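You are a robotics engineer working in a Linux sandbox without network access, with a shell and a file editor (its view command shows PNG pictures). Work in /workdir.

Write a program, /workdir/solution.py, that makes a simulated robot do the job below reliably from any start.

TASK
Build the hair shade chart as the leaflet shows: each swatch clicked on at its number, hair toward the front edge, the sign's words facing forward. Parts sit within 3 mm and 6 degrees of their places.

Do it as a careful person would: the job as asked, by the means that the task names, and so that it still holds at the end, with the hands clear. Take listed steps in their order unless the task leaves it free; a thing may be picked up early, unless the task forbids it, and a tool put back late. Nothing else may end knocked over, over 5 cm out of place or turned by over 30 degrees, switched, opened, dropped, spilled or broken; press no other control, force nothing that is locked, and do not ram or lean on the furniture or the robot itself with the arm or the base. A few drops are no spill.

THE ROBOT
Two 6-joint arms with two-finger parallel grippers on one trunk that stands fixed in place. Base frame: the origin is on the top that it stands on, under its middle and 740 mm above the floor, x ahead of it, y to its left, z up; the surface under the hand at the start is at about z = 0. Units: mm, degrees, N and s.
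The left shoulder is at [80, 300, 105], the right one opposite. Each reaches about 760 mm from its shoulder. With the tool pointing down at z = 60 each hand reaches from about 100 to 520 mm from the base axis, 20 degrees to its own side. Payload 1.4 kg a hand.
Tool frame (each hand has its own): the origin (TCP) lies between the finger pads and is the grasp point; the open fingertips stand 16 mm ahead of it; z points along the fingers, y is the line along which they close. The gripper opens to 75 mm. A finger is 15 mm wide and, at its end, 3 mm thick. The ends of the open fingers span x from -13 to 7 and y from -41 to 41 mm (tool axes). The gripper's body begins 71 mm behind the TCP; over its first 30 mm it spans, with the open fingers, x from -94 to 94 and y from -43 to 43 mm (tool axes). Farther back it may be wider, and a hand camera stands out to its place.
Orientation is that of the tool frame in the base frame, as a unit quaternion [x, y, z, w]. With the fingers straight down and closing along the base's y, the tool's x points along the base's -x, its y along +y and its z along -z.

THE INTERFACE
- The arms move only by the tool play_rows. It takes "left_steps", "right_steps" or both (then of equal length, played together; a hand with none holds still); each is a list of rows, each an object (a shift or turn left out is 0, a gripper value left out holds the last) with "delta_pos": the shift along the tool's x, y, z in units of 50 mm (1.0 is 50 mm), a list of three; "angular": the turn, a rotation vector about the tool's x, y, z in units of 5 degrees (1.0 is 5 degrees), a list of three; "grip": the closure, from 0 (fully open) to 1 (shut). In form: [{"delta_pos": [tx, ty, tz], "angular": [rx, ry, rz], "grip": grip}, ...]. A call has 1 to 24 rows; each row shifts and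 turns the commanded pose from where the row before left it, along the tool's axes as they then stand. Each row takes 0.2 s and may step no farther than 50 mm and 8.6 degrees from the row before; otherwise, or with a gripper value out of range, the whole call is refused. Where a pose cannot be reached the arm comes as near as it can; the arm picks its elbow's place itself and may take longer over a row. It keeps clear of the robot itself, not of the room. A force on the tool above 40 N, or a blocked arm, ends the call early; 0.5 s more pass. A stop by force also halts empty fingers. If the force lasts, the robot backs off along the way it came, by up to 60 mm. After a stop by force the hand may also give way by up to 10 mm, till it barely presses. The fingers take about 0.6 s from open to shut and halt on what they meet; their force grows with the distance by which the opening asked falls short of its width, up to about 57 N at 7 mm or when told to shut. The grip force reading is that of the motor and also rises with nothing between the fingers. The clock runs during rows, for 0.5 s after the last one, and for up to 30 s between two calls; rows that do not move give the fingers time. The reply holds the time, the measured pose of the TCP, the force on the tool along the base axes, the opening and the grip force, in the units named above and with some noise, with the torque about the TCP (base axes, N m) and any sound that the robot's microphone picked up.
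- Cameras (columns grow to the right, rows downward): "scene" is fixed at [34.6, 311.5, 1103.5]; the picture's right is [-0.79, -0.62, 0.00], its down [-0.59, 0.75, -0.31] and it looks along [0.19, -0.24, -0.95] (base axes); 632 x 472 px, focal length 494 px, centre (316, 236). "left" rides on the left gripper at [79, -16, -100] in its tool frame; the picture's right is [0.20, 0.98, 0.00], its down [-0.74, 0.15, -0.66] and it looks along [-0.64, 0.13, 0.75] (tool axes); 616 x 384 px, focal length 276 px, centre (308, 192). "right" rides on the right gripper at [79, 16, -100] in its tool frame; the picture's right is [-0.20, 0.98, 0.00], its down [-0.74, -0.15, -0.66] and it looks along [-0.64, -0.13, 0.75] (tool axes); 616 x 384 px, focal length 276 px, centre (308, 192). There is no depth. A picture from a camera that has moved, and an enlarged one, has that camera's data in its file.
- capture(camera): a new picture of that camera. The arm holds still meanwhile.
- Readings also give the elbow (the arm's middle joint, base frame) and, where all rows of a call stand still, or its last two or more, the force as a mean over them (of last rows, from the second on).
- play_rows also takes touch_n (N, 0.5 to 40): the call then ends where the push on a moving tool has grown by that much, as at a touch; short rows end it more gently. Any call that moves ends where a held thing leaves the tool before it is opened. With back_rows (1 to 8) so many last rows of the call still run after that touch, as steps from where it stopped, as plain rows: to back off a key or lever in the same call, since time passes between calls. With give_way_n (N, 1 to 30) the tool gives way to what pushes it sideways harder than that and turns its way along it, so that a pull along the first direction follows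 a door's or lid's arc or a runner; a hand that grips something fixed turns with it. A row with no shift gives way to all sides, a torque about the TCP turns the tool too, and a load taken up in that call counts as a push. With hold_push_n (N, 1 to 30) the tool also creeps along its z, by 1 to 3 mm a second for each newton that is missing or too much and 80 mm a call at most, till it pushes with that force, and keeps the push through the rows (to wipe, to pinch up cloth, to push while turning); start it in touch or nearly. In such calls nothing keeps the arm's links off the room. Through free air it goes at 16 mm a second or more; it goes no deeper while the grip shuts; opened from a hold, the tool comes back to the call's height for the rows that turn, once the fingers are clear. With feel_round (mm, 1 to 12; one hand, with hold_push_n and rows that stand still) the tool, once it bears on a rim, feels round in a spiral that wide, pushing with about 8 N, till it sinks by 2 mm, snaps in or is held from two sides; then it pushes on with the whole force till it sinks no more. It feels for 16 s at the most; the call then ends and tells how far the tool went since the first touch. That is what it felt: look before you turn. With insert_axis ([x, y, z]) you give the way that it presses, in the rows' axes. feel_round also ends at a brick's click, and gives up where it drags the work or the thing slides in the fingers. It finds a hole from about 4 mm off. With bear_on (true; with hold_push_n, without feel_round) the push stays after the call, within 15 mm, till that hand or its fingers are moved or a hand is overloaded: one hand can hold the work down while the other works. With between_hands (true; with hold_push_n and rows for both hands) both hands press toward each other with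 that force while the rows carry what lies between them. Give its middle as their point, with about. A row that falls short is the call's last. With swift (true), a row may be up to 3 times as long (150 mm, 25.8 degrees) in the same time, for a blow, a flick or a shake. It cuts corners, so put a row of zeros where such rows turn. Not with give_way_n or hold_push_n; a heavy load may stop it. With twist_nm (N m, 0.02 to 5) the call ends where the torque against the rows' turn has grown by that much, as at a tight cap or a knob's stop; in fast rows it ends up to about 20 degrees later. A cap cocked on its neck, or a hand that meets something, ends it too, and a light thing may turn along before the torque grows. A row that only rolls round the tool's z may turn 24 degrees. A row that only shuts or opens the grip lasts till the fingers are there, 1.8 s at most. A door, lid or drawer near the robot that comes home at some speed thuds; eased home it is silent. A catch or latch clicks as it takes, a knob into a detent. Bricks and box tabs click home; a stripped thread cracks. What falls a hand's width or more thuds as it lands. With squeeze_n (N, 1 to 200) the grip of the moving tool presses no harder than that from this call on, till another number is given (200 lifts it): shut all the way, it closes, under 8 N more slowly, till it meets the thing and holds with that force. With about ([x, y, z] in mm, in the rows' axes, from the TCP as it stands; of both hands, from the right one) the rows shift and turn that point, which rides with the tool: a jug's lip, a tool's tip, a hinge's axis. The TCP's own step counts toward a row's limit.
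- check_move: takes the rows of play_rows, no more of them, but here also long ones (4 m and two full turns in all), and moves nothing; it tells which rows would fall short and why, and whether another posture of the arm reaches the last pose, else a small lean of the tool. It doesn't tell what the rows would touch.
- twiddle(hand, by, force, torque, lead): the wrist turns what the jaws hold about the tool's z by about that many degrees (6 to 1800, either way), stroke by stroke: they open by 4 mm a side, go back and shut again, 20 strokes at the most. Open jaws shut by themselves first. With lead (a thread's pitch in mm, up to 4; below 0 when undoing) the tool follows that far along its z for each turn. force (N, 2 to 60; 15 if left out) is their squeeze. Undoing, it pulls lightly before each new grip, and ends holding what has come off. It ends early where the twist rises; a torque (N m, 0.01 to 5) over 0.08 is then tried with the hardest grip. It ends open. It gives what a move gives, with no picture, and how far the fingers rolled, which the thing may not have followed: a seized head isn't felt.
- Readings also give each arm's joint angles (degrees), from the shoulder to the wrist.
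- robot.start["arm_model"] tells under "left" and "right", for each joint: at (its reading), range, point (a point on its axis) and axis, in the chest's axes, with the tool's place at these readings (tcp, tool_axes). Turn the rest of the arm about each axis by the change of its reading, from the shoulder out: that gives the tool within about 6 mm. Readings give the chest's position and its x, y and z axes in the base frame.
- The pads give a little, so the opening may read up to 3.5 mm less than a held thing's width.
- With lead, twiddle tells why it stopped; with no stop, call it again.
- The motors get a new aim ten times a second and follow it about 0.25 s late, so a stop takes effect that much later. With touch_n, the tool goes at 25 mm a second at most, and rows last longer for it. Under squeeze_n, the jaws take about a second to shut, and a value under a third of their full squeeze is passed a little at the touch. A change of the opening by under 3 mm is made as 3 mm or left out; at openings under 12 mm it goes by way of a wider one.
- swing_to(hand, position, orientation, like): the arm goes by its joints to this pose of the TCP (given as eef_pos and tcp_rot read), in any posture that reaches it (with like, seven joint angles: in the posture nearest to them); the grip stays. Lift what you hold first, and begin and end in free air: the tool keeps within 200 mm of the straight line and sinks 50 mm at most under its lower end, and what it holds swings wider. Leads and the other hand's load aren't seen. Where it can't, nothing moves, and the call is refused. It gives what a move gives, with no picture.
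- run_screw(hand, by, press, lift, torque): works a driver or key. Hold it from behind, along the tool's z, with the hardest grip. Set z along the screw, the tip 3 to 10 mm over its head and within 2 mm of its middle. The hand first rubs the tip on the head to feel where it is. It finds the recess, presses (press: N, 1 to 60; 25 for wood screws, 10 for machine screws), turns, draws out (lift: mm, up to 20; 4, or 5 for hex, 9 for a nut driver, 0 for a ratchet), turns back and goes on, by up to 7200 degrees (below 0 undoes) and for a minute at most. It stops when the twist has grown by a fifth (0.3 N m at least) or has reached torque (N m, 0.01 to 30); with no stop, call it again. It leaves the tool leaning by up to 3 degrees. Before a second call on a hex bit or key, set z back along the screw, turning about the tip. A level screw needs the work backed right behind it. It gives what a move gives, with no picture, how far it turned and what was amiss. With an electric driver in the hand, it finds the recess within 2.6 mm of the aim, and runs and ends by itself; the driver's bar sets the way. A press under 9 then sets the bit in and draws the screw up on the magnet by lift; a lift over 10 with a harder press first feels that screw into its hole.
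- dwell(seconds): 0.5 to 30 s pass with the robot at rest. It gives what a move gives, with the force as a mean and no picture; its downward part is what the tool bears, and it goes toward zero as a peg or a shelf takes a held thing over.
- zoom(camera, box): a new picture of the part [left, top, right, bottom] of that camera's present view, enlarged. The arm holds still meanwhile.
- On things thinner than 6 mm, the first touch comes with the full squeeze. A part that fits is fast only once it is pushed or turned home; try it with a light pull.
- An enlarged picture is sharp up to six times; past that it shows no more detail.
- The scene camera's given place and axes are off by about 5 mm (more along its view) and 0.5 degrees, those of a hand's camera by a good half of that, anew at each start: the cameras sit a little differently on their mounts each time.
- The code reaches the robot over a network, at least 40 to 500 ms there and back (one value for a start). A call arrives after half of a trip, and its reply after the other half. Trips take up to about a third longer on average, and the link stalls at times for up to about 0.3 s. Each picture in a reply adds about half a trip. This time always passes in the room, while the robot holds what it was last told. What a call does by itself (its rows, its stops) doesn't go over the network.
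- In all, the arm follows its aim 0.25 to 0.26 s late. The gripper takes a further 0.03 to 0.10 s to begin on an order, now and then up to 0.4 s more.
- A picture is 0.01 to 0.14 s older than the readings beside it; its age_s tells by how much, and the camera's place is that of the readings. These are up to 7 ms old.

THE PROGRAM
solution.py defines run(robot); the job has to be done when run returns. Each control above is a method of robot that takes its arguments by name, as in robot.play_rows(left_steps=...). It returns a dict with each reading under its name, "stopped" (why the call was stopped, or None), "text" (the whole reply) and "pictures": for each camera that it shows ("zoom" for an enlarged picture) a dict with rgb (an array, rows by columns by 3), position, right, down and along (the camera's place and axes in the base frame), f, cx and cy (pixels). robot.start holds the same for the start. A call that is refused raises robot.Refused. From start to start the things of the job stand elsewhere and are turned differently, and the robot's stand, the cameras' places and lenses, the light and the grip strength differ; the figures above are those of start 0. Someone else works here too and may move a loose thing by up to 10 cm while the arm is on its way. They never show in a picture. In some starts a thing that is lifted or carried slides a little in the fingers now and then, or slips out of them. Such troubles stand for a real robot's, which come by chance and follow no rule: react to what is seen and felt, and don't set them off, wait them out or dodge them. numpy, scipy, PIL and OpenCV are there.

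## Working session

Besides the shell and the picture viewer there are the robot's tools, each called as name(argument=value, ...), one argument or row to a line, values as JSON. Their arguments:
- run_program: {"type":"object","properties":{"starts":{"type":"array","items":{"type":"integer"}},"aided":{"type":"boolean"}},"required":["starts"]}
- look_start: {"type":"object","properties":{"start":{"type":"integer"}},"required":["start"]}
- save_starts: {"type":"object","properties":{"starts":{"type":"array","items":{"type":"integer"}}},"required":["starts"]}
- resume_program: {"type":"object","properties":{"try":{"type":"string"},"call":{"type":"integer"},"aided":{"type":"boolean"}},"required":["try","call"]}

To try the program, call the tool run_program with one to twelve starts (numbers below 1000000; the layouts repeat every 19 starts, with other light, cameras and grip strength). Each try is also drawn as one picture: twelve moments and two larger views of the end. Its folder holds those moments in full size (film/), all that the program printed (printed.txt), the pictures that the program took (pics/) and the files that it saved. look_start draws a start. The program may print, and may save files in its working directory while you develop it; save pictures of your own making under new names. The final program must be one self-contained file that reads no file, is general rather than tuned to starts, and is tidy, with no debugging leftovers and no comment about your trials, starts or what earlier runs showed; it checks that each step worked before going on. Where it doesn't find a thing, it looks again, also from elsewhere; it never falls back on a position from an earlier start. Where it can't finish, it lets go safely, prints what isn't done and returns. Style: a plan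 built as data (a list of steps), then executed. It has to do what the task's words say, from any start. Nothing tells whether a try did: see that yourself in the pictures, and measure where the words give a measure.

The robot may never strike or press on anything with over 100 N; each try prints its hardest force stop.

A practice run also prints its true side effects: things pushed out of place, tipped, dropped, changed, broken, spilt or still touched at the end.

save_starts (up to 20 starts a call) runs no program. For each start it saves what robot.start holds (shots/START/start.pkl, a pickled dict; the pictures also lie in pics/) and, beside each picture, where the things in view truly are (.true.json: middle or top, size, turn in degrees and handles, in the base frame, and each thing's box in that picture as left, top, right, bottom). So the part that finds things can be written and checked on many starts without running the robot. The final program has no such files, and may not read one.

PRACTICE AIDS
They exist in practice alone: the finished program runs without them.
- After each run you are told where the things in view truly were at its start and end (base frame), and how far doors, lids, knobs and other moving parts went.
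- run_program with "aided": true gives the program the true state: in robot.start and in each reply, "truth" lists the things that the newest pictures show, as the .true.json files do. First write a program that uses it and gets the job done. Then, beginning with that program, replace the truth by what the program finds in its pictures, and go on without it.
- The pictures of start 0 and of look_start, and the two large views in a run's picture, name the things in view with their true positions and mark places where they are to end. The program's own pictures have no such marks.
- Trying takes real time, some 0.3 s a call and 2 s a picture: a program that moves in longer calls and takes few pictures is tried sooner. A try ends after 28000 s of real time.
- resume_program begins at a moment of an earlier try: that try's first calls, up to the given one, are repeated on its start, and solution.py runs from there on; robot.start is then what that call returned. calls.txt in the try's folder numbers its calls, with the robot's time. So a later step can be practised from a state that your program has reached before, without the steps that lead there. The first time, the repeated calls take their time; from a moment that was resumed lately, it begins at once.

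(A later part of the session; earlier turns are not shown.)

```bash
cd /workdir; cat src/e_find.py src/f_arm.py
```

```text
# ---------------------------------------------------------------- finding things

TABLE = np.array([[70, -600], [660, 680]])


class Relief:
    """The height of the table and of some (shape, pose) pairs on it, in cells of a millimetre."""

    ORIGIN, SIZE = np.array([-100, -700]), np.array([900, 1450])

    def __init__(self, parts):
        heights = np.zeros(self.SIZE, np.float32)
        for shape, T in parts:
            for box in shape.boxes:
                corners = app(T, grid(*box))
                cells = corners[:, :2] - self.ORIGIN
                lo = np.clip(cells.min(0), 0, self.SIZE - 1).astype(int)
                hi = np.clip(cells.max(0) + 2, lo + 1, self.SIZE).astype(int)
                mask = np.zeros(hi - lo, np.uint8)
                cv2.fillConvexPoly(mask, cv2.convexHull(np.rint(cells - lo)[:, ::-1].astype(np.int32)), 1)
                x, y = np.ogrid[lo[0]:hi[0], lo[1]:hi[1]]
                top = np.full(mask.shape, corners[:, 2].max())
                for n in (T[:3, :3] * np.sign(T[2, :3])).T[np.abs(T[2, :3]) > 0.3]:
                    top = np.minimum(top, ((corners @ n).max() - n[:2] @ self.ORIGIN - n[0] * x - n[1] * y) / n[2])
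                heights[x, y] = np.maximum(heights[x, y], top * mask)
        self.maps = {0: (10 * heights).astype(np.int16)}

    def under(self, P, margin=0):
        """The greatest height within a margin of each point."""
        if margin not in self.maps:
            self.maps[margin] = cv2.dilate(self.maps[0], cv2.getStructuringElement(cv2.MORPH_ELLIPSE, (2 * margin + 1,) * 2))
        ij = np.clip(P[..., :2] - self.ORIGIN + 0.5, 0, self.SIZE - 1).astype(int)
        return self.maps[margin][ij[..., 0], ij[..., 1]] / 10

    def clearance(self, P, margin):
        return (P[..., 2] - self.under(P, margin)).min(-1)


def rested(thing, T, floor):
    """The pose in which a level thing comes to rest on what lies under it."""
    centre = app(T, thing.middle)
    P = app(T, grid(*np.linspace(thing.shape.lo + 1e-3, thing.shape.hi - 1e-3, 9).T))
    P = P[P[:, 2] < P[:, 2].min() + 0.1]
    inner = centre[:2] + 0.92 * (P[:, :2] - centre[:2])
    plane = linprog([1, 0, 0], -np.c_[np.ones(len(P)), P[:, :2] - centre[:2]], -floor.under(inner),
                    bounds=[(None, None)] + [(-0.3, 0.3)] * 2).x
    foot = np.r_[centre[:2], P[0, 2]]
    return pose(rotv([plane[2], -plane[1], 0]), np.r_[centre[:2], plane[0]]) @ shift(*-foot) @ T


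def paint_scores(view, thing, R, p):
    """How well the colours of a picture agree with each of many poses."""
    scale = view.f / norm(p.mean(0) - view.T[:3, 3])
    toward = (unit(view.T[:3, 3] - p)[:, None] @ R)[:, 0]
    total = 0
    for colour, points in thing.paint:
        uv = view.project(points[:, :3] @ R.transpose(0, 2, 1) + p[:, None])
        like = np.where(view.shows(uv, 0), view.colours(uv, view.likeness(colour, scale)), 0.25)
        weight = np.maximum(toward @ points[:, 3:].T, 0) * np.maximum(R[:, 2] @ points[:, 3:].T, 0.35)
        total += np.sqrt(((like * weight).sum(1) + 0.004) / (weight.sum(1) + 0.01))
    return (total / len(thing.paint)) ** 2


def edge_scores(view, shape, R, p, slack):
    """How near to edges of the picture a shape's own come in each of many poses. The slack is in millimetres."""
    P, D, N1, N2, _ = np.split(np.random.default_rng(0).permutation(shape.edges)[:70], [3, 6, 9, 12], axis=1)
    uv, ahead = (view.project(Q @ R.transpose(0, 2, 1) + p[:, None]) for Q in (P, P + D))
    toward = (unit(view.T[:3, 3] - p)[:, None] @ R)[:, 0]
    width = 1.5 + slack * view.f / norm(view.T[:3, 3] - p)[:, None]
    near = np.maximum(0, 1 - view.edge_gaps(uv, (ahead - uv)[..., ::-1] * [-1, 1]) / width)
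    weight = np.maximum(toward @ N1.T, toward @ N2.T) > 0
    return (np.where(view.shows(uv), near, 0.15) * weight).sum(1) / (weight.sum(1) + 1)


def guesses(view, thing, area, stances, floor, keep):
    """Level poses within an area at which the picture has a thing's colours and edges, the best first."""
    rng = np.random.default_rng(0)
    stances = np.array(stances)
    lifts = -(thing.shape.corners @ stances.transpose(0, 2, 1))[:, :, 2].min(1)
    centre = thing.shape.boxes[0].mean(1)
    reach = norm(thing.shape.hi - thing.shape.lo) / 2
    stride = 2 + 0.08 * reach

    def poses(X):
        stance = X[:, 3].astype(int)
        R = Rotation.from_rotvec(np.outer(X[:, 2], UP), degrees=True).as_matrix() @ stances[stance]
        return R, np.c_[X[:, :2] - (R @ centre)[:, :2], lifts[stance] + floor.under(X)]

    def best_apart(X, scores, limit):
        X, kept = X[np.argsort(-scores)], []
        while len(X) and len(kept) < limit:
            kept.append(X[0])
            X = X[(norm(X[:, :2] - X[0, :2]) > 1.5 * stride) | (np.abs(wrap(X[:, 2] - X[0, 2])) > 20) | (X[:, 3] != X[0, 3])]
        return np.array(kept)

    def proposals(colour, points, count):
        chance = view.colours(spots, view.likeness(colour, scale)).astype(float) ** 6 * view.shows(spots) + 1e-15
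        uv = spots[rng.choice(len(spots), count, p=chance / chance.sum())]
        X = np.c_[view.onto(uv, 15)[:, :2], rng.uniform(-1, 1, count) * thing.swivel, rng.integers(len(stances), size=count)]
        R, p = poses(X)
        point = (R @ points[rng.integers(len(points), size=count), :3, None])[:, :, 0] + p
        X[:, :2] = np.clip(X[:, :2] + (view.onto(uv, point[:, 2:]) - point)[:, :2], *area)
        return X

    spots = view.project(np.c_[rng.uniform(*area, (100000, 2)), np.full(100000, 15)])
    scale = view.f / norm(np.r_[area.mean(0), 0] - view.T[:3, 3])
    X = np.vstack([proposals(colour, points, 8000 // len(thing.paint[:2])) for colour, points in thing.paint[:2]])
    scores = paint_scores(view, thing, *poses(X))
    for spread, parents in ((1, 16), (0.6, 12), (0.4, 6), (0.25, 3), (0.12, 2)):
        X = best_apart(X, scores, parents * keep)
        noise = rng.normal(size=(len(X), 40, 4)) * (stride, stride, np.degrees(stride / reach), 0)
        X = np.vstack([X, (X[:, None] + spread * noise).reshape(-1, 4)])
        R, p = poses(X)
        scores = paint_scores(view, thing, R, p) + edge_scores(view, thing.shape, R, p, 0.6 * spread * stride)
    return [pose(R, p) for R, p in zip(*poses(best_apart(X, scores, keep)))]


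class Sighting:
    """A thing's pose as fitted to some views, with the evidence of colours, edges and fine detail."""

    def __init__(self, views, thing, T, sigma, blockers=(), axes=None, tries=300):
        views = [view.around(app(T, thing.shape.corners), 3 * max(sigma[:3]) * view.f / norm(T[:3, 3] - view.T[:3, 3]) + 15)
                 for view in views]
        frame = pose(None, app(T, thing.shape.boxes[0].mean(1))) if axes is None else axes
        self.fit = fit(views, [(thing.shape, T)], frame, sigma, blockers, tries, 3)
        twins = [self.fit.move @ T @ twin for twin in thing.twins()]
        marks = [np.mean([thing.marks(view, twin) for view in views]) - 0.02 * (k > 0) for k, twin in enumerate(twins)]
        self.T, self.marks, self.edges = twins[int(np.argmax(marks))], max(marks), self.fit.score
        self.paint = max(paint_scores(view, thing, self.T[None, :3, :3], self.T[None, :3, 3])[0] for view in views)
        self.score = self.paint + self.edges + 0.5 * self.marks


def search(view, thing, area, stances, floor, blockers=(), keep=6):
    """The likeliest sighting of a thing within an area."""
    found = []
    for T in guesses(view, thing, area, stances, floor, keep):
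        loose = 1.5 + 0.012 * norm(thing.shape.hi - thing.shape.lo)
        T = rested(thing, T, floor) if thing.pinches else T
        found.append(Sighting([view], thing, T, (loose, loose, 0, 0, 0, 14 / loose), blockers))
        if found[-1].score > thing.proof + 0.35:
            break
    return max(found, key=lambda s: s.score)


# ---------------------------------------------------------------- the arms

PINCH = np.array([-1, 0, 11])
# A finger's sections from its tip on: z, x from, x to, thickness.
FINGER = np.array([(16, -3, 5, 3), (13, -9, 7.4, 3), (6, -14, 7.4, 3.4), (-4.5, -21, 7, 4), (-18, -30, 8, 8.5),
                   (-32, -40, 9, 13), (-45, -49, 10.3, 17), (-65, -62, 16, 26)])
BODY = np.vstack([grid(np.linspace(-94, 94, 10), np.linspace(-45, 45, 6), [-71]), grid([-94, -50, 0], [-58, 58], [-71, -100]),
                  grid([60, 85, 108], [-40, -20, 0, 20, 40], [-78, -120]), grid([-85, -5], [-40, 0, 40], [-170, -260])])
REST, PARKED = np.array([-35, 0, 95, 65, 90, 0.0]), np.array([-135, 35, 45, 80, 90, 0.0])
STIFFNESS = np.radians([80, 80, 80, 10, 10, 10]) * 1000
SLACK = np.array([0.3, 0.35, 0.35, 0.5, 0.5, 0.5])


def finger_points(width):
    return np.vstack([grid(np.linspace(x0, x1, 4), [s * width / 2, s * (width / 2 + thick)], [z])
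                      for s in (-1, 1) for z, x0, x1, thick in FINGER])


def finger_shape(width):
    outline = ([(10.3, 17.1, -45), (7, 4, -4.5), (7.4, 3, 12)], [(5.1, 0, 16), (-2.9, 0, 16)], [(-8.9, 0, 13), (-40, 0, -32)])
    return Shape([], soft=[(0, 1, 0, 1, -301, -300)], step=1.5,
                 lines=[([(x, s * (width / 2 + y), z) for x, y, z in line], (1, 0, 0)) for s in (-1, 1) for line in outline])


class Chain:
    """Kinematics of an arm with six joints: turn, three bends, a sideways bend and roll."""

    def __init__(self, model, chest):
        q, self.limits, P = (np.delete(np.array(model[key], float), 2, 0) for key in ("at", "range", "point"))
        P += chest
        self.side, self.foot = np.sign(model["axis"][0][2]), np.r_[P[0, :2], 0]
        r, _, z = ((P - self.foot) @ Rz(self.side * q[0])).T
        plane = z + 1j * r
        self.shoulder, self.upper, self.fore = plane[1], abs(plane[2] - plane[1]), abs(plane[3] - plane[2])
        self.kink = np.degrees(np.angle(plane[3] - plane[2])) - q[1] - q[2]
        self.wrist = ((plane[4] - plane[3]) / np.exp(1j * np.radians(q[1:4].sum()))).real
        self.tip = np.zeros(3)
        self.tip = app(inv(self.fk(q)), np.add(model["tcp"], chest))

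    def joints(self, q):
        """Shoulder, elbow and the two wrist points."""
        slope = np.radians(np.cumsum(q[..., 1:4], -1) + (0, self.kink, 0))
        links = np.exp(1j * slope) * (self.upper, self.fore, self.wrist)
        plane = self.shoulder + np.cumsum(np.concatenate([0 * links[..., :1], links], -1), -1)
        turn = np.radians(self.side * q[..., :1])
        return self.foot + np.stack([plane.imag * np.cos(turn), plane.imag * np.sin(turn), plane.real], -1)

    def fk(self, q):
        arm = np.stack([self.side * q[..., 0], q[..., 1:4].sum(-1), self.side * (q[..., 4] - 90)], -1)
        roll = Rotation.from_rotvec(self.side * q[..., 5:] * UP, degrees=True)
        T = np.tile(np.eye(4), q.shape[:-1] + (1, 1))
        T[..., :3, :3] = (Rotation.from_euler("ZYX", arm, degrees=True) * roll).as_matrix()
        T[..., :3, 3] = self.joints(q)[..., 3, :] + T[..., :3, :3] @ self.tip
        return T

    def ik(self, T):
        """Joint angles for poses. Out of reach, the elbow comes out straight."""
        R = T[..., :3, :3]
        x, y, z = np.moveaxis(T[..., :3, 3] - R @ self.tip - self.foot, -1, 0)
        turn = np.arctan2(y, x)
        c, s = np.cos(turn)[..., None], np.sin(turn)[..., None]
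        out, across = c * R[..., 0, :] + s * R[..., 1, :], c * R[..., 1, :] - s * R[..., 0, :]
        pitch = np.arctan2(out[..., 2], R[..., 2, 2]) % (2 * np.pi)
        span = z + 1j * np.hypot(x, y) - self.wrist * np.exp(1j * pitch) - self.shoulder
        bend = np.arccos(np.clip((abs(span) ** 2 - self.upper ** 2 - self.fore ** 2) / (2 * self.upper * self.fore), -1, 1))
        lift, elbow = np.angle(span / (self.upper + self.fore * np.exp(1j * bend))), bend - np.radians(self.kink)
        return np.degrees(np.stack([self.side * turn, lift, elbow, pitch - lift - elbow,
                                    np.pi / 2 - self.side * np.arcsin(np.clip(across[..., 2], -1, 1)),
                                    self.side * np.arctan2(across[..., 0], across[..., 1])], -1))

    def room(self, q):
        """Degrees left to the nearest joint limit; a nearly straight elbow counts as one."""
        return np.minimum(np.minimum(q - self.limits[:, 0], self.limits[:, 1] - q).min(-1), (q[..., 2] + self.kink - 10) / 3)

    def jacobian(self, q):
        """The tool's twist, in its own axes, for a degree of each joint."""
        return np.array([to_twist(T) for T in inv(self.fk(q)) @ self.fk(q + 0.01 * np.eye(6))]).T / 0.01


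class Correction:
    """Where the tool truly is for given joint readings, learnt from pictures by a Kalman filter.

    The state holds the stand's offset, each joint's offset and sag, and a smooth remainder at the tool.
    """

    WAVES = 40

    def __init__(self, chain):
        rng = np.random.default_rng(0)
        self.chain, self.phases = chain, rng.uniform(0, 2 * np.pi, self.WAVES)
        self.waves = rng.normal(size=(self.WAVES, 6)) / (25, 30, 50, 40, 40, 70)
        sigma = np.r_[10, 10, 2, 0.3, 0.3, 0.6, np.tile([1.8, 0.4, 0.4, 0.4, 0.4], 6), 1, 1, 1, 0.3, 0.3, 0.3,
                      np.tile([1.5, 1.5, 1, 0.3, 0.3, 0.3], self.WAVES) * np.sqrt(2 / self.WAVES)]
        self.x, self.P = np.zeros(len(sigma)), np.diag(sigma ** 2)

    def terms(self, q):
        loads = np.r_[1, np.sin(np.radians(np.r_[np.cumsum(q[1:4]), q[4] - 90]))]
        return loads, np.r_[1, np.cos(self.waves @ q + self.phases)]

    def errors(self, q):
        loads, waves = self.terms(q)
        return from_twist(self.x[:6]), self.x[6:36].reshape(6, 5) @ loads, from_twist(waves @ self.x[36:].reshape(-1, 6))

    def tool(self, q):
        stand, offsets, rest = self.errors(q)
        return stand @ self.chain.fk(q + offsets) @ rest

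    def readings(self, T, near):
        """The joint readings that go with true poses, taking the errors as they are near some readings."""
        stand, offsets, rest = self.errors(near)
        return self.chain.ik(inv(stand) @ T @ inv(rest)) - offsets

    def slopes(self, q):
        T, (loads, waves) = self.tool(q), self.terms(q)
        stand = np.array([to_twist(inv(T) @ from_twist(d) @ T) for d in 0.01 * np.eye(6)]).T / 0.01
        return np.c_[stand, np.kron(self.chain.jacobian(q + self.errors(q)[1]), loads), np.kron(waves, np.eye(6))]

    def doubt(self, q):
        H = self.slopes(q)
        return H @ self.P @ H.T

    def learn(self, q, T, cov):
        before, noise = self.x, 4 * cov + np.diag([0.4, 0.4, 0.4, 0.12, 0.12, 0.12]) ** 2
        for _ in range(2):
            H = self.slopes(q)
            gain = self.P @ H.T @ inv(H @ self.P @ H.T + noise)
            self.x = before + gain @ (to_twist(inv(self.tool(q)) @ T) + H @ (self.x - before))
        self.P = self.P - gain @ H @ self.P


class Link:
    """The robot, with its latest readings."""

    def __init__(self, robot):
        self.robot, self.state = robot, robot.start

    def call(self, name, **arguments):
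        reply = getattr(self.robot, name)(**arguments)
        called(name, arguments, reply)  #D
        if "left_eef_pos" in reply:
            self.state = reply
        return reply

    def picture(self, camera, box=None):
        if box is None:
            return self.call("capture", camera=camera)["pictures"][camera]
        return self.call("zoom", camera=camera, box=[float(b) for b in box])["pictures"]["zoom"]


class Setback(Exception):
    """A move did not do what it should."""


class Arm:
    """One arm. Joint angles are always as read; poses of the tool are always true ones."""

    def __init__(self, link, hand):
        self.link, self.hand = link, hand
        self.chain = Chain(link.state["arm_model"][hand], link.state["chest position"])
        self.correction, self.fix = Correction(self.chain), np.eye(4)
        self.aim, self.droop = self.q, np.zeros(6)
        self.held = self.hold = None
        view = View(link.state["pictures"][hand])
        view.T = inv(self.read_pose) @ view.T
        fingers = fit([view], [(finger_shape(self.width), np.eye(4))], shift(*view.T[:3, 3]), (2.5, 2.5, 2.5, 0.15, 0.15, 0.15))
        self.mount = inv(fingers.move) @ view.T if fingers.score > 0.5 else view.T

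    def reading(self, name):
        return np.array(self.link.state[f"{self.hand}_{name}"], float)

    @property
    def read_pose(self):
        return pose(Rotation.from_quat(self.reading("tcp_rot")).as_matrix(), self.reading("eef_pos"))

    @property
    def q(self):
        return self.chain.ik(self.read_pose)

    @property
    def width(self):
        return float(self.reading("gripper_width"))

    @property
    def tool(self):
        return self.correction.tool(self.q) @ self.fix

    def angles(self, T):
        q = self.q
        for _ in range(3):
            q = self.correction.readings(T @ inv(self.fix), q)
        return q

    def push(self, force, at):
        """How far the joints' aims must lead for a force at a point."""
        T = self.tool
        wrench = np.r_[force @ T[:3, :3], np.degrees(1) ** -1 * np.cross(at - T[:3, 3], force) @ T[:3, :3]]
        return np.degrees(self.chain.jacobian(self.q).T @ wrench) / STIFFNESS

    def play(self, path, width=None, **options):
        """Plays one row for each set of joint angles, and tells why it stopped early, if it did."""
        limits = self.chain.limits + (0.5, -0.5)
        limits[2, 0] = 5 - self.chain.kink
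        aims = [self.aim]
        for q in np.clip(np.array(path) + self.droop, *limits.T):
            distance, angle = gap(self.chain.fk(aims[-1]), self.chain.fk(q))
            aims += list(np.linspace(aims[-1], q, int(max(distance / 48, angle / 8.3)) + 2)[1:])
        poses = self.chain.fk(np.array(aims))
        rows = [{"delta_pos": list(x[:3] / 50), "angular": list(x[3:] / 5)} for x in map(to_twist, inv(poses[:-1]) @ poses[1:])]
        if width is not None:
            rows[0]["grip"] = float(np.clip(1 - width / 75, 0, 1))
        for first in range(0, len(rows), 24):
            stopped = self.link.call("play_rows", **{self.hand + "_steps": rows[first:first + 24]}, **options)["stopped"]
            if stopped:
                self.aim = self.q + self.droop
                return stopped
        self.aim = aims[-1]
        return None

    def paced(self, corners, speed):
        """Rows through some sets of joint angles, at a share of the top speed, with a soft start and end."""
        corners = [self.aim - self.droop] + list(corners)
        fine = np.vstack([np.linspace(a, b, 20) for a, b in zip(corners, corners[1:])])
        poses = self.chain.fk(fine)
        steps = inv(poses[:-1]) @ poses[1:]
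        turns = np.degrees(Rotation.from_matrix(steps[:, :3, :3]).magnitude())
        effort = np.r_[0, np.cumsum(np.maximum(norm(steps[:, :3, 3]) / 47, turns / 8.1) + 1e-6)] / speed
        count = np.arange(int(effort[-1] + 2.7))
        marks = np.cumsum(np.minimum(1, 0.37 * (1 + np.minimum(count, count[::-1]))))
        return np.array([np.interp(marks / marks[-1] * effort[-1], effort, joint) for joint in fine.T]).T

    def shaken(self, q):
        """Rows that sway round some joint angles less and less, which leaves no joint stuck by friction."""
        return q + np.outer([1, -0.8, 0.62, -0.48, 0.36, -0.26, 0.17, -0.09, 0], 1.7 * SLACK * (1, 1, -1, 1, 1, 1))

    def straight(self, T):
        start = self.correction.tool(self.aim - self.droop) @ self.fix
        return [self.angles(between(start, T, s)) for s in (0.25, 0.5, 0.75, 1)]

    def glide(self, T, speed=0.25, width=None):
        stopped = self.play(self.paced(self.straight(T), speed), width)
        if stopped:
            raise Setback(stopped)

    def settle(self, T, within=0.7, rounds=3):
        """Brings the tool to a pose nearby, as closely as its friction allows."""
        q = self.angles(T)
        for _ in range(rounds):
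            path = self.paced([q], 0.2)[:-1] if gap(self.tool, T)[0] > 5 else []
            stopped = self.play([*path, *self.shaken(q)])
            if stopped:
                raise Setback(stopped)
            note("   settle", to_twist(inv(T) @ self.tool), q - self.q, self.droop)  #D
            self.droop += np.clip(0.7 * (q - self.q), -2, 2)
            distance, angle = gap(self.tool, T)
            if distance < within and angle < within:
                break

    def grip(self, width):
        self.play([self.aim - self.droop] * 2, width)

    def view(self):
        """A picture of the hand's camera with the gripper masked."""
        view, T = View(self.link.picture(self.hand)), self.tool
        view.T = T @ self.mount
        for finger in np.split(finger_points(self.width), 2):
            view.cover(app(T, finger[:32]), 3)
            view.cover(app(T, finger[24:]), 4)
        view.cover(app(T, grid([-94, 5], [-60, 60], [-66, -80])), 5)
        return view
```

```bash
cd /workdir; cat src/g_plan.py src/h_eyes.py src/i_job.py; cat dev/wrap.py dev/x1.py dev/ed.py
```

```text
# ---------------------------------------------------------------- what is where, and how to move it

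ROBOT = Shape([], soft=[block(0, 0, 116, 116, 0, 70), block(0, 0, 80, 80, 0, 1000)]
              + [block(60, y, *size) for y in (-300, 300) for size in ((110, 110, 0, 170), (90, 220, 0, 20))])
HOLDER = Shape([], soft=[block(0, y, 30, 16, 0, 14) for y in (-70, 70)])
HOVER = 30


class World:
    def __init__(self, parts):
        self.base, self.leaflet, self.trays = Base("base"), Leaflet("leaflet"), [Tray("left tray"), Tray("right tray")]
        self.parts, self.things = parts, [self.base, *self.trays, self.leaflet, *parts]
        self.fixtures = [(ROBOT, np.eye(4))]

    def shapes(self, things=None, without=None):
        return [(t.shape, t.T) for t in things or self.things if t.T is not None and t is not without]

    def chart(self):
        return [self.base] + [part for part in self.parts if part.seated]

    def floor(self):
        return Relief(self.shapes(self.trays + self.chart()))

    def relief(self, without=None):
        return Relief(self.shapes(without=without) + self.fixtures)

    def seat(self, thing):
        return self.base.T @ thing.seat


class Grips:
    """Ways to hold a thing: the tool's poses in its frame, the widths between the fingers and what each costs."""

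    def __init__(self, poses, widths, costs):
        self.poses, self.widths, self.costs = np.array(poses), np.array(widths), np.array(costs)

    @classmethod
    def of(cls, thing):
        rows = []
        for (point, axis, width), sign, angle in itertools.product(thing.pinches, (1, -1), np.arange(0, 360, 7.5)):
            y = sign * np.eye(3)[axis]
            z = rotv(y * np.radians(angle)) @ np.eye(3)[axis - 1]
            R = np.c_[np.cross(y, z), y, z]
            rows.append((pose(R, point - R @ PINCH), width, norm(np.subtract(point, thing.pinches[0][0])) / 150))
        return cls(*zip(*rows))

    def rate(self, arm, T, relief, lift, pressing=False):
        """What it costs an arm to hold the thing at a pose in each way; infinite where it can't."""
        cost = np.full(len(self.poses), np.inf)
        tools = T @ self.poses
        ok = np.flatnonzero(tools[:, 2, 2] < -0.3)
        near = np.clip(arm.chain.ik(pose(Ry(-15) @ DOWN, T[:3, 3])), *arm.chain.limits.T)
        q = arm.correction.readings(np.stack([tools[ok], shift(z=lift) @ tools[ok]]), near)
        room = arm.chain.room(q).min(0)
        ok, q, room = ok[room > 2], q[0, room > 2], room[room > 2]
        if not len(ok):
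            return cost
        tools = tools[ok]
        fingers = finger_points(2) + np.multiply.outer(self.widths[ok] / 2, np.sign(finger_points(2)) * (0, 1, 0))
        fingers[:, 1::2, 1] += 3.5 * np.sign(fingers[:, 1::2, 1])
        fingers, body = app(tools, fingers), app(tools, BODY)
        tight, close, wide = (relief.clearance(fingers, margin) for margin in (1, 4, 10))
        above = relief.clearance(body, 10)
        lever = norm((arm.chain.joints(q)[:, 2] - app(tools, PINCH[None])[:, 0])[:, :2])
        value = (self.costs[ok] + 0.08 * np.maximum(0, 8 - room) + (lever / (130 if pressing else 260)) ** 2
                 + 0.25 * (close < 0) + 0.1 * (wide < 0) + 0.02 * np.maximum(0, 20 - above))
        cost[ok] = np.where((tight > 0) & (above > 7), value, np.inf)
        return cost


class Move:
    """Taking a thing with one arm and grip, and setting it down at a pose."""

    def __init__(self, cost, arm, grip, width, target, final):
        self.cost, self.arm, self.grip, self.width, self.target, self.final = cost, arm, grip, width, target, final


def resting_places(thing, relief):
    """Free, level poses at which a thing can be set down to be taken anew, with their costs."""
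    spots = grid(np.arange(110, 520, 12), np.arange(-520, 620, 12))
    level = relief.under(spots)
    anchors = np.r_[grid([130, 330], [-440, -170, 330, 480]), [(140, -40), (140, 70), (230, -140), (330, -300), thing.T[:2, 3]]]
    places = []
    for stance, yaw in itertools.product(thing.rests, range(0, 360, 20)):
        T = pose(Rz(yaw) @ stance)
        T[:3, 3] = -np.r_[app(T, thing.middle)[:2], app(T, thing.shape.corners)[:, 2].min()]
        size = thing.shape.hi - thing.shape.lo
        foot = app(T, grid(*(np.linspace(lo, lo + s, int(s / 16) + 2) for lo, s in zip(thing.shape.lo, size))))
        foot = spots[:, None] + foot[foot[:, 2] < 0.1, :2]
        free = ((relief.under(foot) == level[:, None]) & (relief.under(foot, 10) == level[:, None])).all(1) & (level < 8)
        roomy = (relief.under(foot, 18) == level[:, None]).all(1)
        if free.any():
            for k in np.unique((norm(spots - anchors[:, None]) + 1e6 * ~free + 40 * ~roomy).argmin(1)):
                places.append((shift(*spots[k], level[k]) @ T, 0.1 * ~roomy[k] + norm(spots[k] - thing.T[:2, 3]) / 3000))
    return places


def next_move(world, arms, thing, holder=None):
    """The first move of the cheapest way to a thing's seat, by way of resting places if need be."""
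    relief, grips, seat = world.relief(thing), Grips.of(thing), world.seat(thing)
    first = Grips([inv(holder.hold)], [holder.width + 2], [0]) if holder else grips
    takers = [holder] if holder else arms

    def rate(some, hands, T, lift=HOVER, pressing=False):
        return np.concatenate([some.rate(arm, T, relief, lift, pressing) for arm in hands])

    def move(costs, targets):
        row, column = np.unravel_index(costs.argmin(), costs.shape)
        hand, k = divmod(column, len(first.poses))
        return Move(costs.min(), takers[hand], first.poses[k], first.widths[k], targets[row], row == 0)

    height = max(HOVER, thing.depth + 10)
    taking = np.zeros(1) if holder else rate(first, takers, thing.T)
    direct = taking + rate(first, takers, seat, height, True)
    if direct.min() < taking.min() + 1.2:
        return move(direct[None], [seat])
    places = resting_places(thing, relief)
    fees = np.array([[1 + fee] for _, fee in places]).reshape(-1, 1)
    there = np.array([rate(grips, arms, T) for T, _ in places]).reshape(len(places), len(arms) * len(grips.poses))
    from_grip = rate(grips, arms, seat, height, True)
    for _ in range(4):
        from_place = fees + (there + from_grip).min(1, keepdims=True)
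        from_grip = np.minimum(from_grip, (there + from_place).min(0, initial=np.inf))
    if holder:
        there = np.array([rate(first, takers, T) for T, _ in places]).reshape(-1, 1)
    best = move(np.vstack([direct, taking + there + from_place]), [seat] + [T for T, _ in places])
    return best if np.isfinite(best.cost) else None


def route(arm, goal, relief, width):
    """Joint angles to pass through, so that the hand and its load stay above everything on the way."""
    points = np.vstack([finger_points(arm.width), finger_points(width), BODY])
    if arm.held:
        points = np.vstack([points] + [app(arm.hold, coat(box, 0, 14)[:, :3]) for box in arm.held.shape.boxes])
    ends, options = np.array([arm.aim - arm.droop, goal]), []
    stand, offsets, rest = arm.correction.errors(goal)
    for tuck, rise in [*itertools.product([0], (0, 2.5, 5, 8, 12, 17)), *itertools.product((0.4, 1), (5, 15, 25))]:
        corners = ends + tuck * (REST - ends) * (0, 1, 1, 1, 1, 0) - rise * np.eye(6)[1]
        free = relief.clearance(app(stand @ arm.chain.fk(np.linspace(*corners, 40) + offsets) @ rest, points), 10)
        options.append((min((free - 13 * np.minimum(1, 0.3 + 3 * np.sin(np.linspace(0, np.pi, 40)))).min(), 0), corners))
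    return [*max(options, key=lambda option: option[0])[1], goal]


# ---------------------------------------------------------------- looking


def around(point, radius):
    return np.clip(point[:2] + radius * np.array([[-1], [1]]), *TABLE)


class Eyes:
    """Keeps the world up to date from the scene camera and the hands' cameras."""

    ZOOM = 3

    def __init__(self, link, arms, world):
        self.link, self.arms, self.world = link, arms, world
        self.levelling, self.scene = None, None

    def scene_view(self, area):
        """An enlarged picture of an area from the scene camera, with the arms masked."""
        whole, corners = self.link.picture("scene"), grid(*area.T, [0, 80])
        view = View(whole)
        tile = view.size / self.ZOOM
        uv = view.project(grid(*np.linspace(*area, 20).T, [0, 80]))
        uv = np.clip(uv, 1, view.size - 1)
        cells = np.unique((uv - uv.min(0)) // tile, axis=0)
        starts = np.minimum(uv.min(0) + cells * tile, view.size - tile)
        view = View(stitch(whole, [self.link.picture("scene", np.r_[start, start + tile]) for start in starts], self.ZOOM))
        if self.levelling is not None:
            view.T = self.levelling @ view.T
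        for arm in self.arms:
            joints = np.vstack([arm.chain.foot, arm.chain.joints(arm.q)])
            for a, b in zip(joints, joints[1:]):
                view.cover(np.vstack([end + grid(*[[-35, 35]] * 3) for end in (a, b)]))
            view.cover(app(arm.tool, np.vstack([BODY, finger_points(arm.width)])))
        return view.around(corners)

    def find(self, view, thing, area, floor, stances=None):
        """Looks for a thing in a view and notes its pose if the evidence is enough."""
        seen = search(view, thing, area, stances or thing.stances, floor, self.world.shapes(self.world.parts, thing))
        note("  find", thing.name, seen.T[:3, 3], round(yaw_of(seen.T)), round(tilt_of(seen.T)), np.array([seen.paint, seen.edges, seen.marks]))  #D
        thing.T = seen.T if seen.score > thing.proof else None
        return thing.T is not None

    def survey(self):
        """Finds everything from the scene camera."""
        world, view = self.world, self.scene_view(TABLE)
        table = Relief([])
        if not self.find(view, world.base, TABLE, table):
            raise Setback("the base is not to be seen")
        self.levelling = inv(fit([view], world.shapes([world.base]), world.base.T, (5, 5, 9, 0, 0, 0.5)).move)
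        view.T = self.levelling @ view.T
        self.scene = view.around(grid(*TABLE.T, [0, 80]))
        for thing, place in zip([*world.trays, world.leaflet], ((0, 330, 0), (0, -330, 0), (280, 0, 0))):
            self.find(view, thing, around(app(world.base.T, place), 240), table)
        floor = world.floor()
        for thing in [world.leaflet] + world.parts:
            if thing.T is None and thing.pinches:
                self.find(view, thing, TABLE, floor, thing.stances[:thing.usual])
            if thing.T is not None:
                view.cover(app(thing.T, thing.shape.corners), 0)
        snap("survey", self.scene, world.shapes())  #D

    def roughly_align(self, view, tool, doubt):
        """The tool's pose at which its camera's picture agrees best with the scene camera's."""
        rng = np.random.default_rng(0)
        uv = rng.uniform(20, view.size - 20, (1500, 2))
        P = view.onto(uv[view.shows(uv)], 10)
        P[:, 2] = self.world.relief().under(P)
        P = P[(P[:, 2] < 30) & ((P[:, :2] > TABLE[0]) & (P[:, :2] < TABLE[1])).all(1) & self.scene.shows(self.scene.project(P))]
        root = np.linalg.cholesky(doubt)

        def misses(x, known, seen):
            uv = view.project(app(tool @ inv(from_twist(root @ x)) @ inv(tool), P))
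            seen = view.colours(uv, seen)
            return np.r_[((seen - seen.mean(0)) / seen.std() - (known - known.mean(0)) / known.std()).ravel(), x]

        def slopes(x, *pair):
            return np.array([misses(x + d, *pair) - misses(x - d, *pair) for d in 0.03 * np.eye(6)]).T / 0.06

        seeds = [np.zeros(6), *rng.normal(size=(300, 6))]
        for blur in (8, 4, 2):
            known, seen = (cv2.GaussianBlur(v.soft, (0, 0), blur * v.f / np.median(norm(P - v.T[:3, 3]))) for v in (self.scene, view))
            pair = self.scene.colours(self.scene.project(P), known), seen
            seeds = sorted(seeds, key=lambda x: np.abs(misses(x, *pair)).sum())[:blur // 2]
            seeds = [least_squares(misses, x, slopes, args=pair, loss="cauchy", f_scale=0.4, max_nfev=15).x for x in seeds]
        note("  rough", root @ seeds[0])  #D
        return tool @ from_twist(root @ seeds[0])

    def look(self, arm, landmarks=None):
        """Takes a picture with a hand's camera, and learns from known things in it where the hand truly is."""
        arm.fix = np.eye(4)
        view, tool, doubt = arm.view(), arm.tool, arm.correction.doubt(arm.q)
        sigma = np.sqrt(np.diag(doubt)) + (0.8, 0.8, 0.8, 0.2, 0.2, 0.2)
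        if norm(sigma[:3]) > 9 or norm(sigma[3:]) > 2.5:
            tool = self.roughly_align(view, tool, doubt)
            view.T, sigma = tool @ arm.mount, np.minimum(sigma, (3, 3, 3, 0.8, 0.8, 0.8))
        behind = copy.copy(view)
        behind.covered = view.covered.copy()
        for box in arm.held.shape.boxes if arm.held else ():
            behind.cover(app(tool @ arm.hold, grid(*box)), 3)
        parts = self.world.shapes(landmarks, arm.held)
        others = [t for t in self.world.parts if landmarks and t not in landmarks]
        for widen in (1, 2.5):
            found = fit([behind], parts, tool, widen * sigma, others and self.world.shapes(others, arm.held), int(600 * widen ** 2), 3)
            note("  look", arm.hand, found.twist, "sigma", widen * sigma, round(found.score, 2), found.count)  #D
            if found.score > 0.38 and found.count > 40:
                tool = inv(found.move) @ tool
                arm.correction.learn(arm.q, tool, found.cov)
                arm.fix = inv(arm.correction.tool(arm.q)) @ tool
                break
        view.T, view.placed = arm.tool @ arm.mount, found.score > 0.38 and found.count > 40
        return view

    def lying(self, view, thing):
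        """Whether a loose thing lies about where it was; its pose is refined."""
        seen = Sighting([view], thing, thing.T, (2.5, 2.5, 0.8, 1, 1, 2.5), self.world.shapes(self.world.parts, thing), tries=1000)
        note("  lying", thing.name, seen.fit.twist, np.array([seen.paint, seen.edges, seen.marks]))  #D
        snap("lying", view, self.world.shapes(without=thing), [(thing.shape, seen.T)])  #D
        if seen.score > thing.proof - 0.2:
            thing.T = seen.T
        return seen.score > thing.proof - 0.2

    def in_hand(self, view, arm):
        """Whether the held thing is seen between the fingers; how it sits there is refined."""
        thing, tool = arm.held, arm.tool
        for slide, swing in ((2, 3), (5, 12)):
            seen = Sighting([view], thing, tool @ arm.hold, (slide, 0.6, slide, 0.7, swing, 0.7), axes=tool @ shift(*PINCH), tries=100 * swing)
            note("  in hand", thing.name, seen.fit.twist, np.array([seen.paint, seen.edges, seen.marks]))  #D
            snap("held", view, self.world.shapes(without=thing), [(thing.shape, seen.T)])  #D
            if seen.edges > 0.45:
                arm.hold, thing.T = inv(tool) @ seen.T, seen.T
                return True
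        return False


# ---------------------------------------------------------------- the job


class Builder:
    def __init__(self, robot, parts):
        self.link, self.world = Link(robot), World(parts)
        self.arms = [Arm(self.link, hand) for hand in ("left", "right")]
        self.eyes = Eyes(self.link, self.arms, self.world)

    def sweep(self, arm, goal, width=None):
        """Moves an arm to some joint angles, over whatever is in the way."""
        corners = route(arm, goal, self.world.relief(arm.held), width or arm.width)
        arm.fix = np.eye(4)
        stopped = arm.play([*arm.paced(corners, 0.7 if arm.held else 1), goal], width)
        if stopped:
            raise Setback(stopped)

    def travel(self, arm, T, width=None):
        for other in self.arms:
            if other is not arm and other.q[0] > REST[0] + 5:
                self.sweep(other, REST)
        arm.fix = np.eye(4)
        self.sweep(arm, arm.angles(T), width)

    def get_ready(self):
        for arm in self.arms:
            arm.play(arm.paced([np.r_[arm.q[0], REST[1:]], np.r_[-90, REST[1:]], PARKED], 1))
        self.eyes.survey()
        for arm in self.arms:
            arm.play(arm.paced([np.r_[-90, REST[1:]], REST], 1))
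            for q in ((5, 0, 100, 68, 90, 0), (45, 5, 100, 62, 90, 30), (50, 25, 75, 70, 100, -50)):
                self.sweep(arm, np.array(q, float))
                snap("cal", self.eyes.look(arm), self.world.shapes())
            self.sweep(arm, REST)

    def pick(self, thing, move):
        arm, opening = move.arm, move.width + 13
        self.travel(arm, shift(z=HOVER) @ thing.T @ move.grip, max(opening, 45))
        before = thing.T
        view = self.eyes.look(arm)
        if not self.eyes.lying(view, thing):
            self.eyes.find(view, thing, around(before[:3, 3], 130), self.world.floor())
        if thing.T is None or gap(before, thing.T)[0] > 8 or gap(before, thing.T)[1] > 8:
            raise Setback("it has moved")
        T = thing.T @ move.grip
        T[2, 3] += max(0, 2.5 - self.world.relief(thing).clearance(app(T, finger_points(move.width)), 0))
        arm.glide(shift(z=HOVER - 8) @ T, width=opening)
        arm.settle(T, 1.2, 2)
        snap("at", self.eyes.look(arm), self.world.shapes())  #D
        note("  at", to_twist(inv(T) @ arm.tool))  #D
        arm.grip(0)
        hold = inv(arm.tool) @ thing.T
        axis = np.abs(move.grip[:3, 1]).argmax()
        pinch = app(move.grip, PINCH)
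        square = rotv(np.cross(hold[:3, axis] * np.sign(hold[1, axis]), (0, 1, 0))) @ hold[:3, :3]
        arm.held, arm.hold = thing, pose(square, app(hold, pinch) * (1, 0, 1) - square @ pinch)
        note("  width", arm.width)  #D
        if not move.width - 3.7 < arm.width < move.width + 2:
            raise Setback("the fingers missed it")
        arm.glide(shift(z=HOVER) @ arm.tool)

    def put_down(self, arm, target):
        thing = arm.held
        self.travel(arm, shift(z=HOVER - 10) @ target @ inv(arm.hold))
        if not self.eyes.in_hand(self.eyes.look(arm), arm):
            raise Setback("it is not in the hand")
        arm.glide(shift(z=-1.5) @ target @ inv(arm.hold), 0.2)
        self.let_go(arm)
        self.eyes.lying(self.eyes.look(arm), thing)

    def let_go(self, arm):
        if arm.held:
            arm.held.T, arm.held = arm.tool @ arm.hold, None
        arm.grip(arm.width + 13)
        arm.glide(shift(z=HOVER) @ arm.tool)

    def insert(self, arm, seat):
        thing = arm.held

        def miss():
            return to_twist(inv(seat) @ arm.tool @ arm.hold)

        def over(height):
            return seat @ shift(z=height) @ inv(arm.hold)

        self.travel(arm, over(thing.depth + 12))
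        for height in (8, 3.5, 3.5, 3.5):
            if not self.eyes.in_hand(self.eyes.look(arm, self.world.chart()), arm):
                raise Setback("it is not in the hand")
            note("  miss", miss())  #D
            if norm(miss()[:2]) < 0.5 and miss()[2] < thing.depth + 5:
                break
            arm.settle(over(thing.depth + height), 0.5)
        arm.play([*arm.paced(arm.straight(over(0)), 0.1)])
        note("  down", miss(), arm.reading("wrist_force"))  #D
        for force in (4, 8, 14, 20, 26, 32):
            q = arm.angles(over(miss()[2])) + arm.push(np.array([0, 0, -force]), app(arm.tool, PINCH))
            arm.play([*arm.paced([q], 0.3), *(arm.shaken(q) * 2 - q)])
            note("  press", force, miss(), arm.reading("wrist_force"), arm.reading("wrist_torque"), arm.width)  #D
            self.eyes.in_hand(self.eyes.look(arm, self.world.chart()), arm)
            note("  seen", miss())  #D
            if force == 8 and miss()[2] > thing.depth - 1.5:
                arm.glide(over(miss()[2]))
                arm.play([arm.aim - arm.droop] * 3, hold_push_n=12, feel_round=3, insert_axis=list(-arm.tool[2, :3]))
                arm.aim = arm.q + arm.droop
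                note("  felt", miss(), arm.reading("wrist_force"), self.link.state["text"][-400:])  #D
        arm.play(arm.paced([arm.q], 0.4))
        note("  relaxed", miss(), arm.reading("wrist_force"))  #D
        self.let_go(arm)
        self.eyes.lying(self.eyes.look(arm, self.world.chart()), thing)
        note("  RESULT", thing.name, to_twist(inv(seat) @ thing.T))  #D
        thing.seated = True

    def fit_part(self, thing):
        for _ in range(5):
            checkpoint(self, thing.name)  #D
            if thing.T is None:
                return
            move = next_move(self.world, self.arms, thing)
            if move is None:
                note("no move")  #D
                return
            note(" move", move.arm.hand, round(move.cost, 2), move.final, move.target[:3, 3], round(yaw_of(move.target)), "grip", move.grip[:3, 2], app(move.grip, PINCH))  #D
            try:
                self.pick(thing, move)
                checkpoint(self, "picked")  #D
                (self.insert if move.final else self.put_down)(move.arm, move.target)
            except Setback as trouble:
                note("SETBACK", trouble)  #D
                self.let_go(move.arm)
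            if thing.seated:
                return


def make_parts():
    posts = [Post("left post"), Post("right post")]
    for post, side in zip(posts, (1, -1)):
        post.seat = pose(Rz(90 - 90 * side), (SOCKET_X, side * SOCKET_Y, BASE_TOP))
    return [*map(Strip, CHART), *(Swatch(row, column) for row in CHART for column in range(4)), *posts, Sign("sign")]


# ---- development harness
import os, pickle, time, traceback, glob, io
np.set_printoptions(precision=2, suppress=True, linewidth=200)
_S = dict(n=0, t=0, t0=time.time(), out=None)
def note(*a):
    if _S['out'] is None: _S['out'] = open('out.txt', 'w')
    _S['out'].write('%d %.0f ' % (_S['n'], _S['t']) + ' '.join(' '.join(str(x).split()) if isinstance(x, np.ndarray) else str(x) for x in a) + '\n'); _S['out'].flush()
def called(name, arguments, reply):
    _S['n'] += 1; _S['t'] = reply.get('t', _S['t'])
    extra = {k: v for k, v in reply.items() if not k.startswith(('left', 'right', 'chest', 'stopped in')) and k not in ('t', 'text', 'pictures') and v}
    if extra and name == 'play_rows': note('   !!', extra)
    with open('log.pkl', 'ab') as f: pickle.dump((_S['n'], name, arguments, {k: v for k, v in reply.items() if k != 'pictures'}), f)
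def snap(tag, v, parts, more=()):
    im = v.rgb.copy()
    for ps, bl, col in ((parts, more, (0, 255, 0)), (more, (), (255, 0, 255))):
        if ps:
            uv = v.project(v.outline(ps, bl)[0])
            for u in uv[v.shows(uv)]: cv2.circle(im, tuple(int(x) for x in np.rint(u * 16)), 8, col, -1, cv2.LINE_AA, 4)
    cv2.imwrite('s%04d_%s.jpg' % (_S['n'], tag), im[:, :, ::-1])
class _P(pickle.Pickler):
    def persistent_id(s, o):
        if o is _S.get('robot', _S): return 'robot'
        if isinstance(o, type) and globals().get(o.__name__) is o and o.__name__ != 'Rotation': return o.__name__
class _U(pickle.Unpickler):
    def persistent_load(s, k): return _S.get('robot') if k == 'robot' else globals()[k]
def checkpoint(b, tag):
    note('== CHECKPOINT', tag, 'real %.0f cpu %.0f' % (time.time() - _S['t0'], time.process_time()))
    sc = b.eyes.scene
    if sc is not None and not os.path.exists('scene.pkl'):
        c = copy.copy(sc); c.soft = None; c._edge_maps = None; c._likeness = {}; c.rgb = cv2.imencode('.jpg', sc.rgb, [1, 97])[1]; _P(open('scene.pkl', 'wb')).dump(c)
    b.eyes.scene = None
    with open('c%04d.pkl' % _S['n'], 'wb') as f: _P(f).dump(b)
    b.eyes.scene = sc
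def restore(d, n):
    b = _U(open('%s/c%04d.pkl' % (d, n), 'rb')).load()
    c = b.eyes.scene = _U(open(d + '/scene.pkl', 'rb')).load(); c.rgb = cv2.imdecode(c.rgb, 1); c.soft = cv2.GaussianBlur(c.rgb.astype(np.float32), (0, 0), 0.7)
    return b
cv2.setNumThreads(1)
def run(robot):
    _S['robot']=robot
    try:
        b=Builder(robot,make_parts()); b.get_ready(); P={p.name:p for p in b.world.parts}
        for n in ['natural strip','warm strip','swatch 9.5','swatch 1.0','right post','left post','sign']: b.fit_part(P[n])
        checkpoint(b,'end')
    except Exception: note(traceback.format_exc())
def sub(f,*pairs):
    p='/workdir/'+(f if '/' in f else 'src/'+f+'.py'); s=open(p).read()
    for a,b in zip(pairs[::2],pairs[1::2]):
        if isinstance(a,tuple):
            assert s.count(a[0])==1,(s.count(a[0]),a[0]); i=s.index(a[0]); j=s.index(a[1],i) if a[1] else len(s); s=s[:i]+b+s[j:]
        else:
            assert s.count(a)==1,(s.count(a),a); s=s.replace(a,b)
    open(p,'w').write(s)
```

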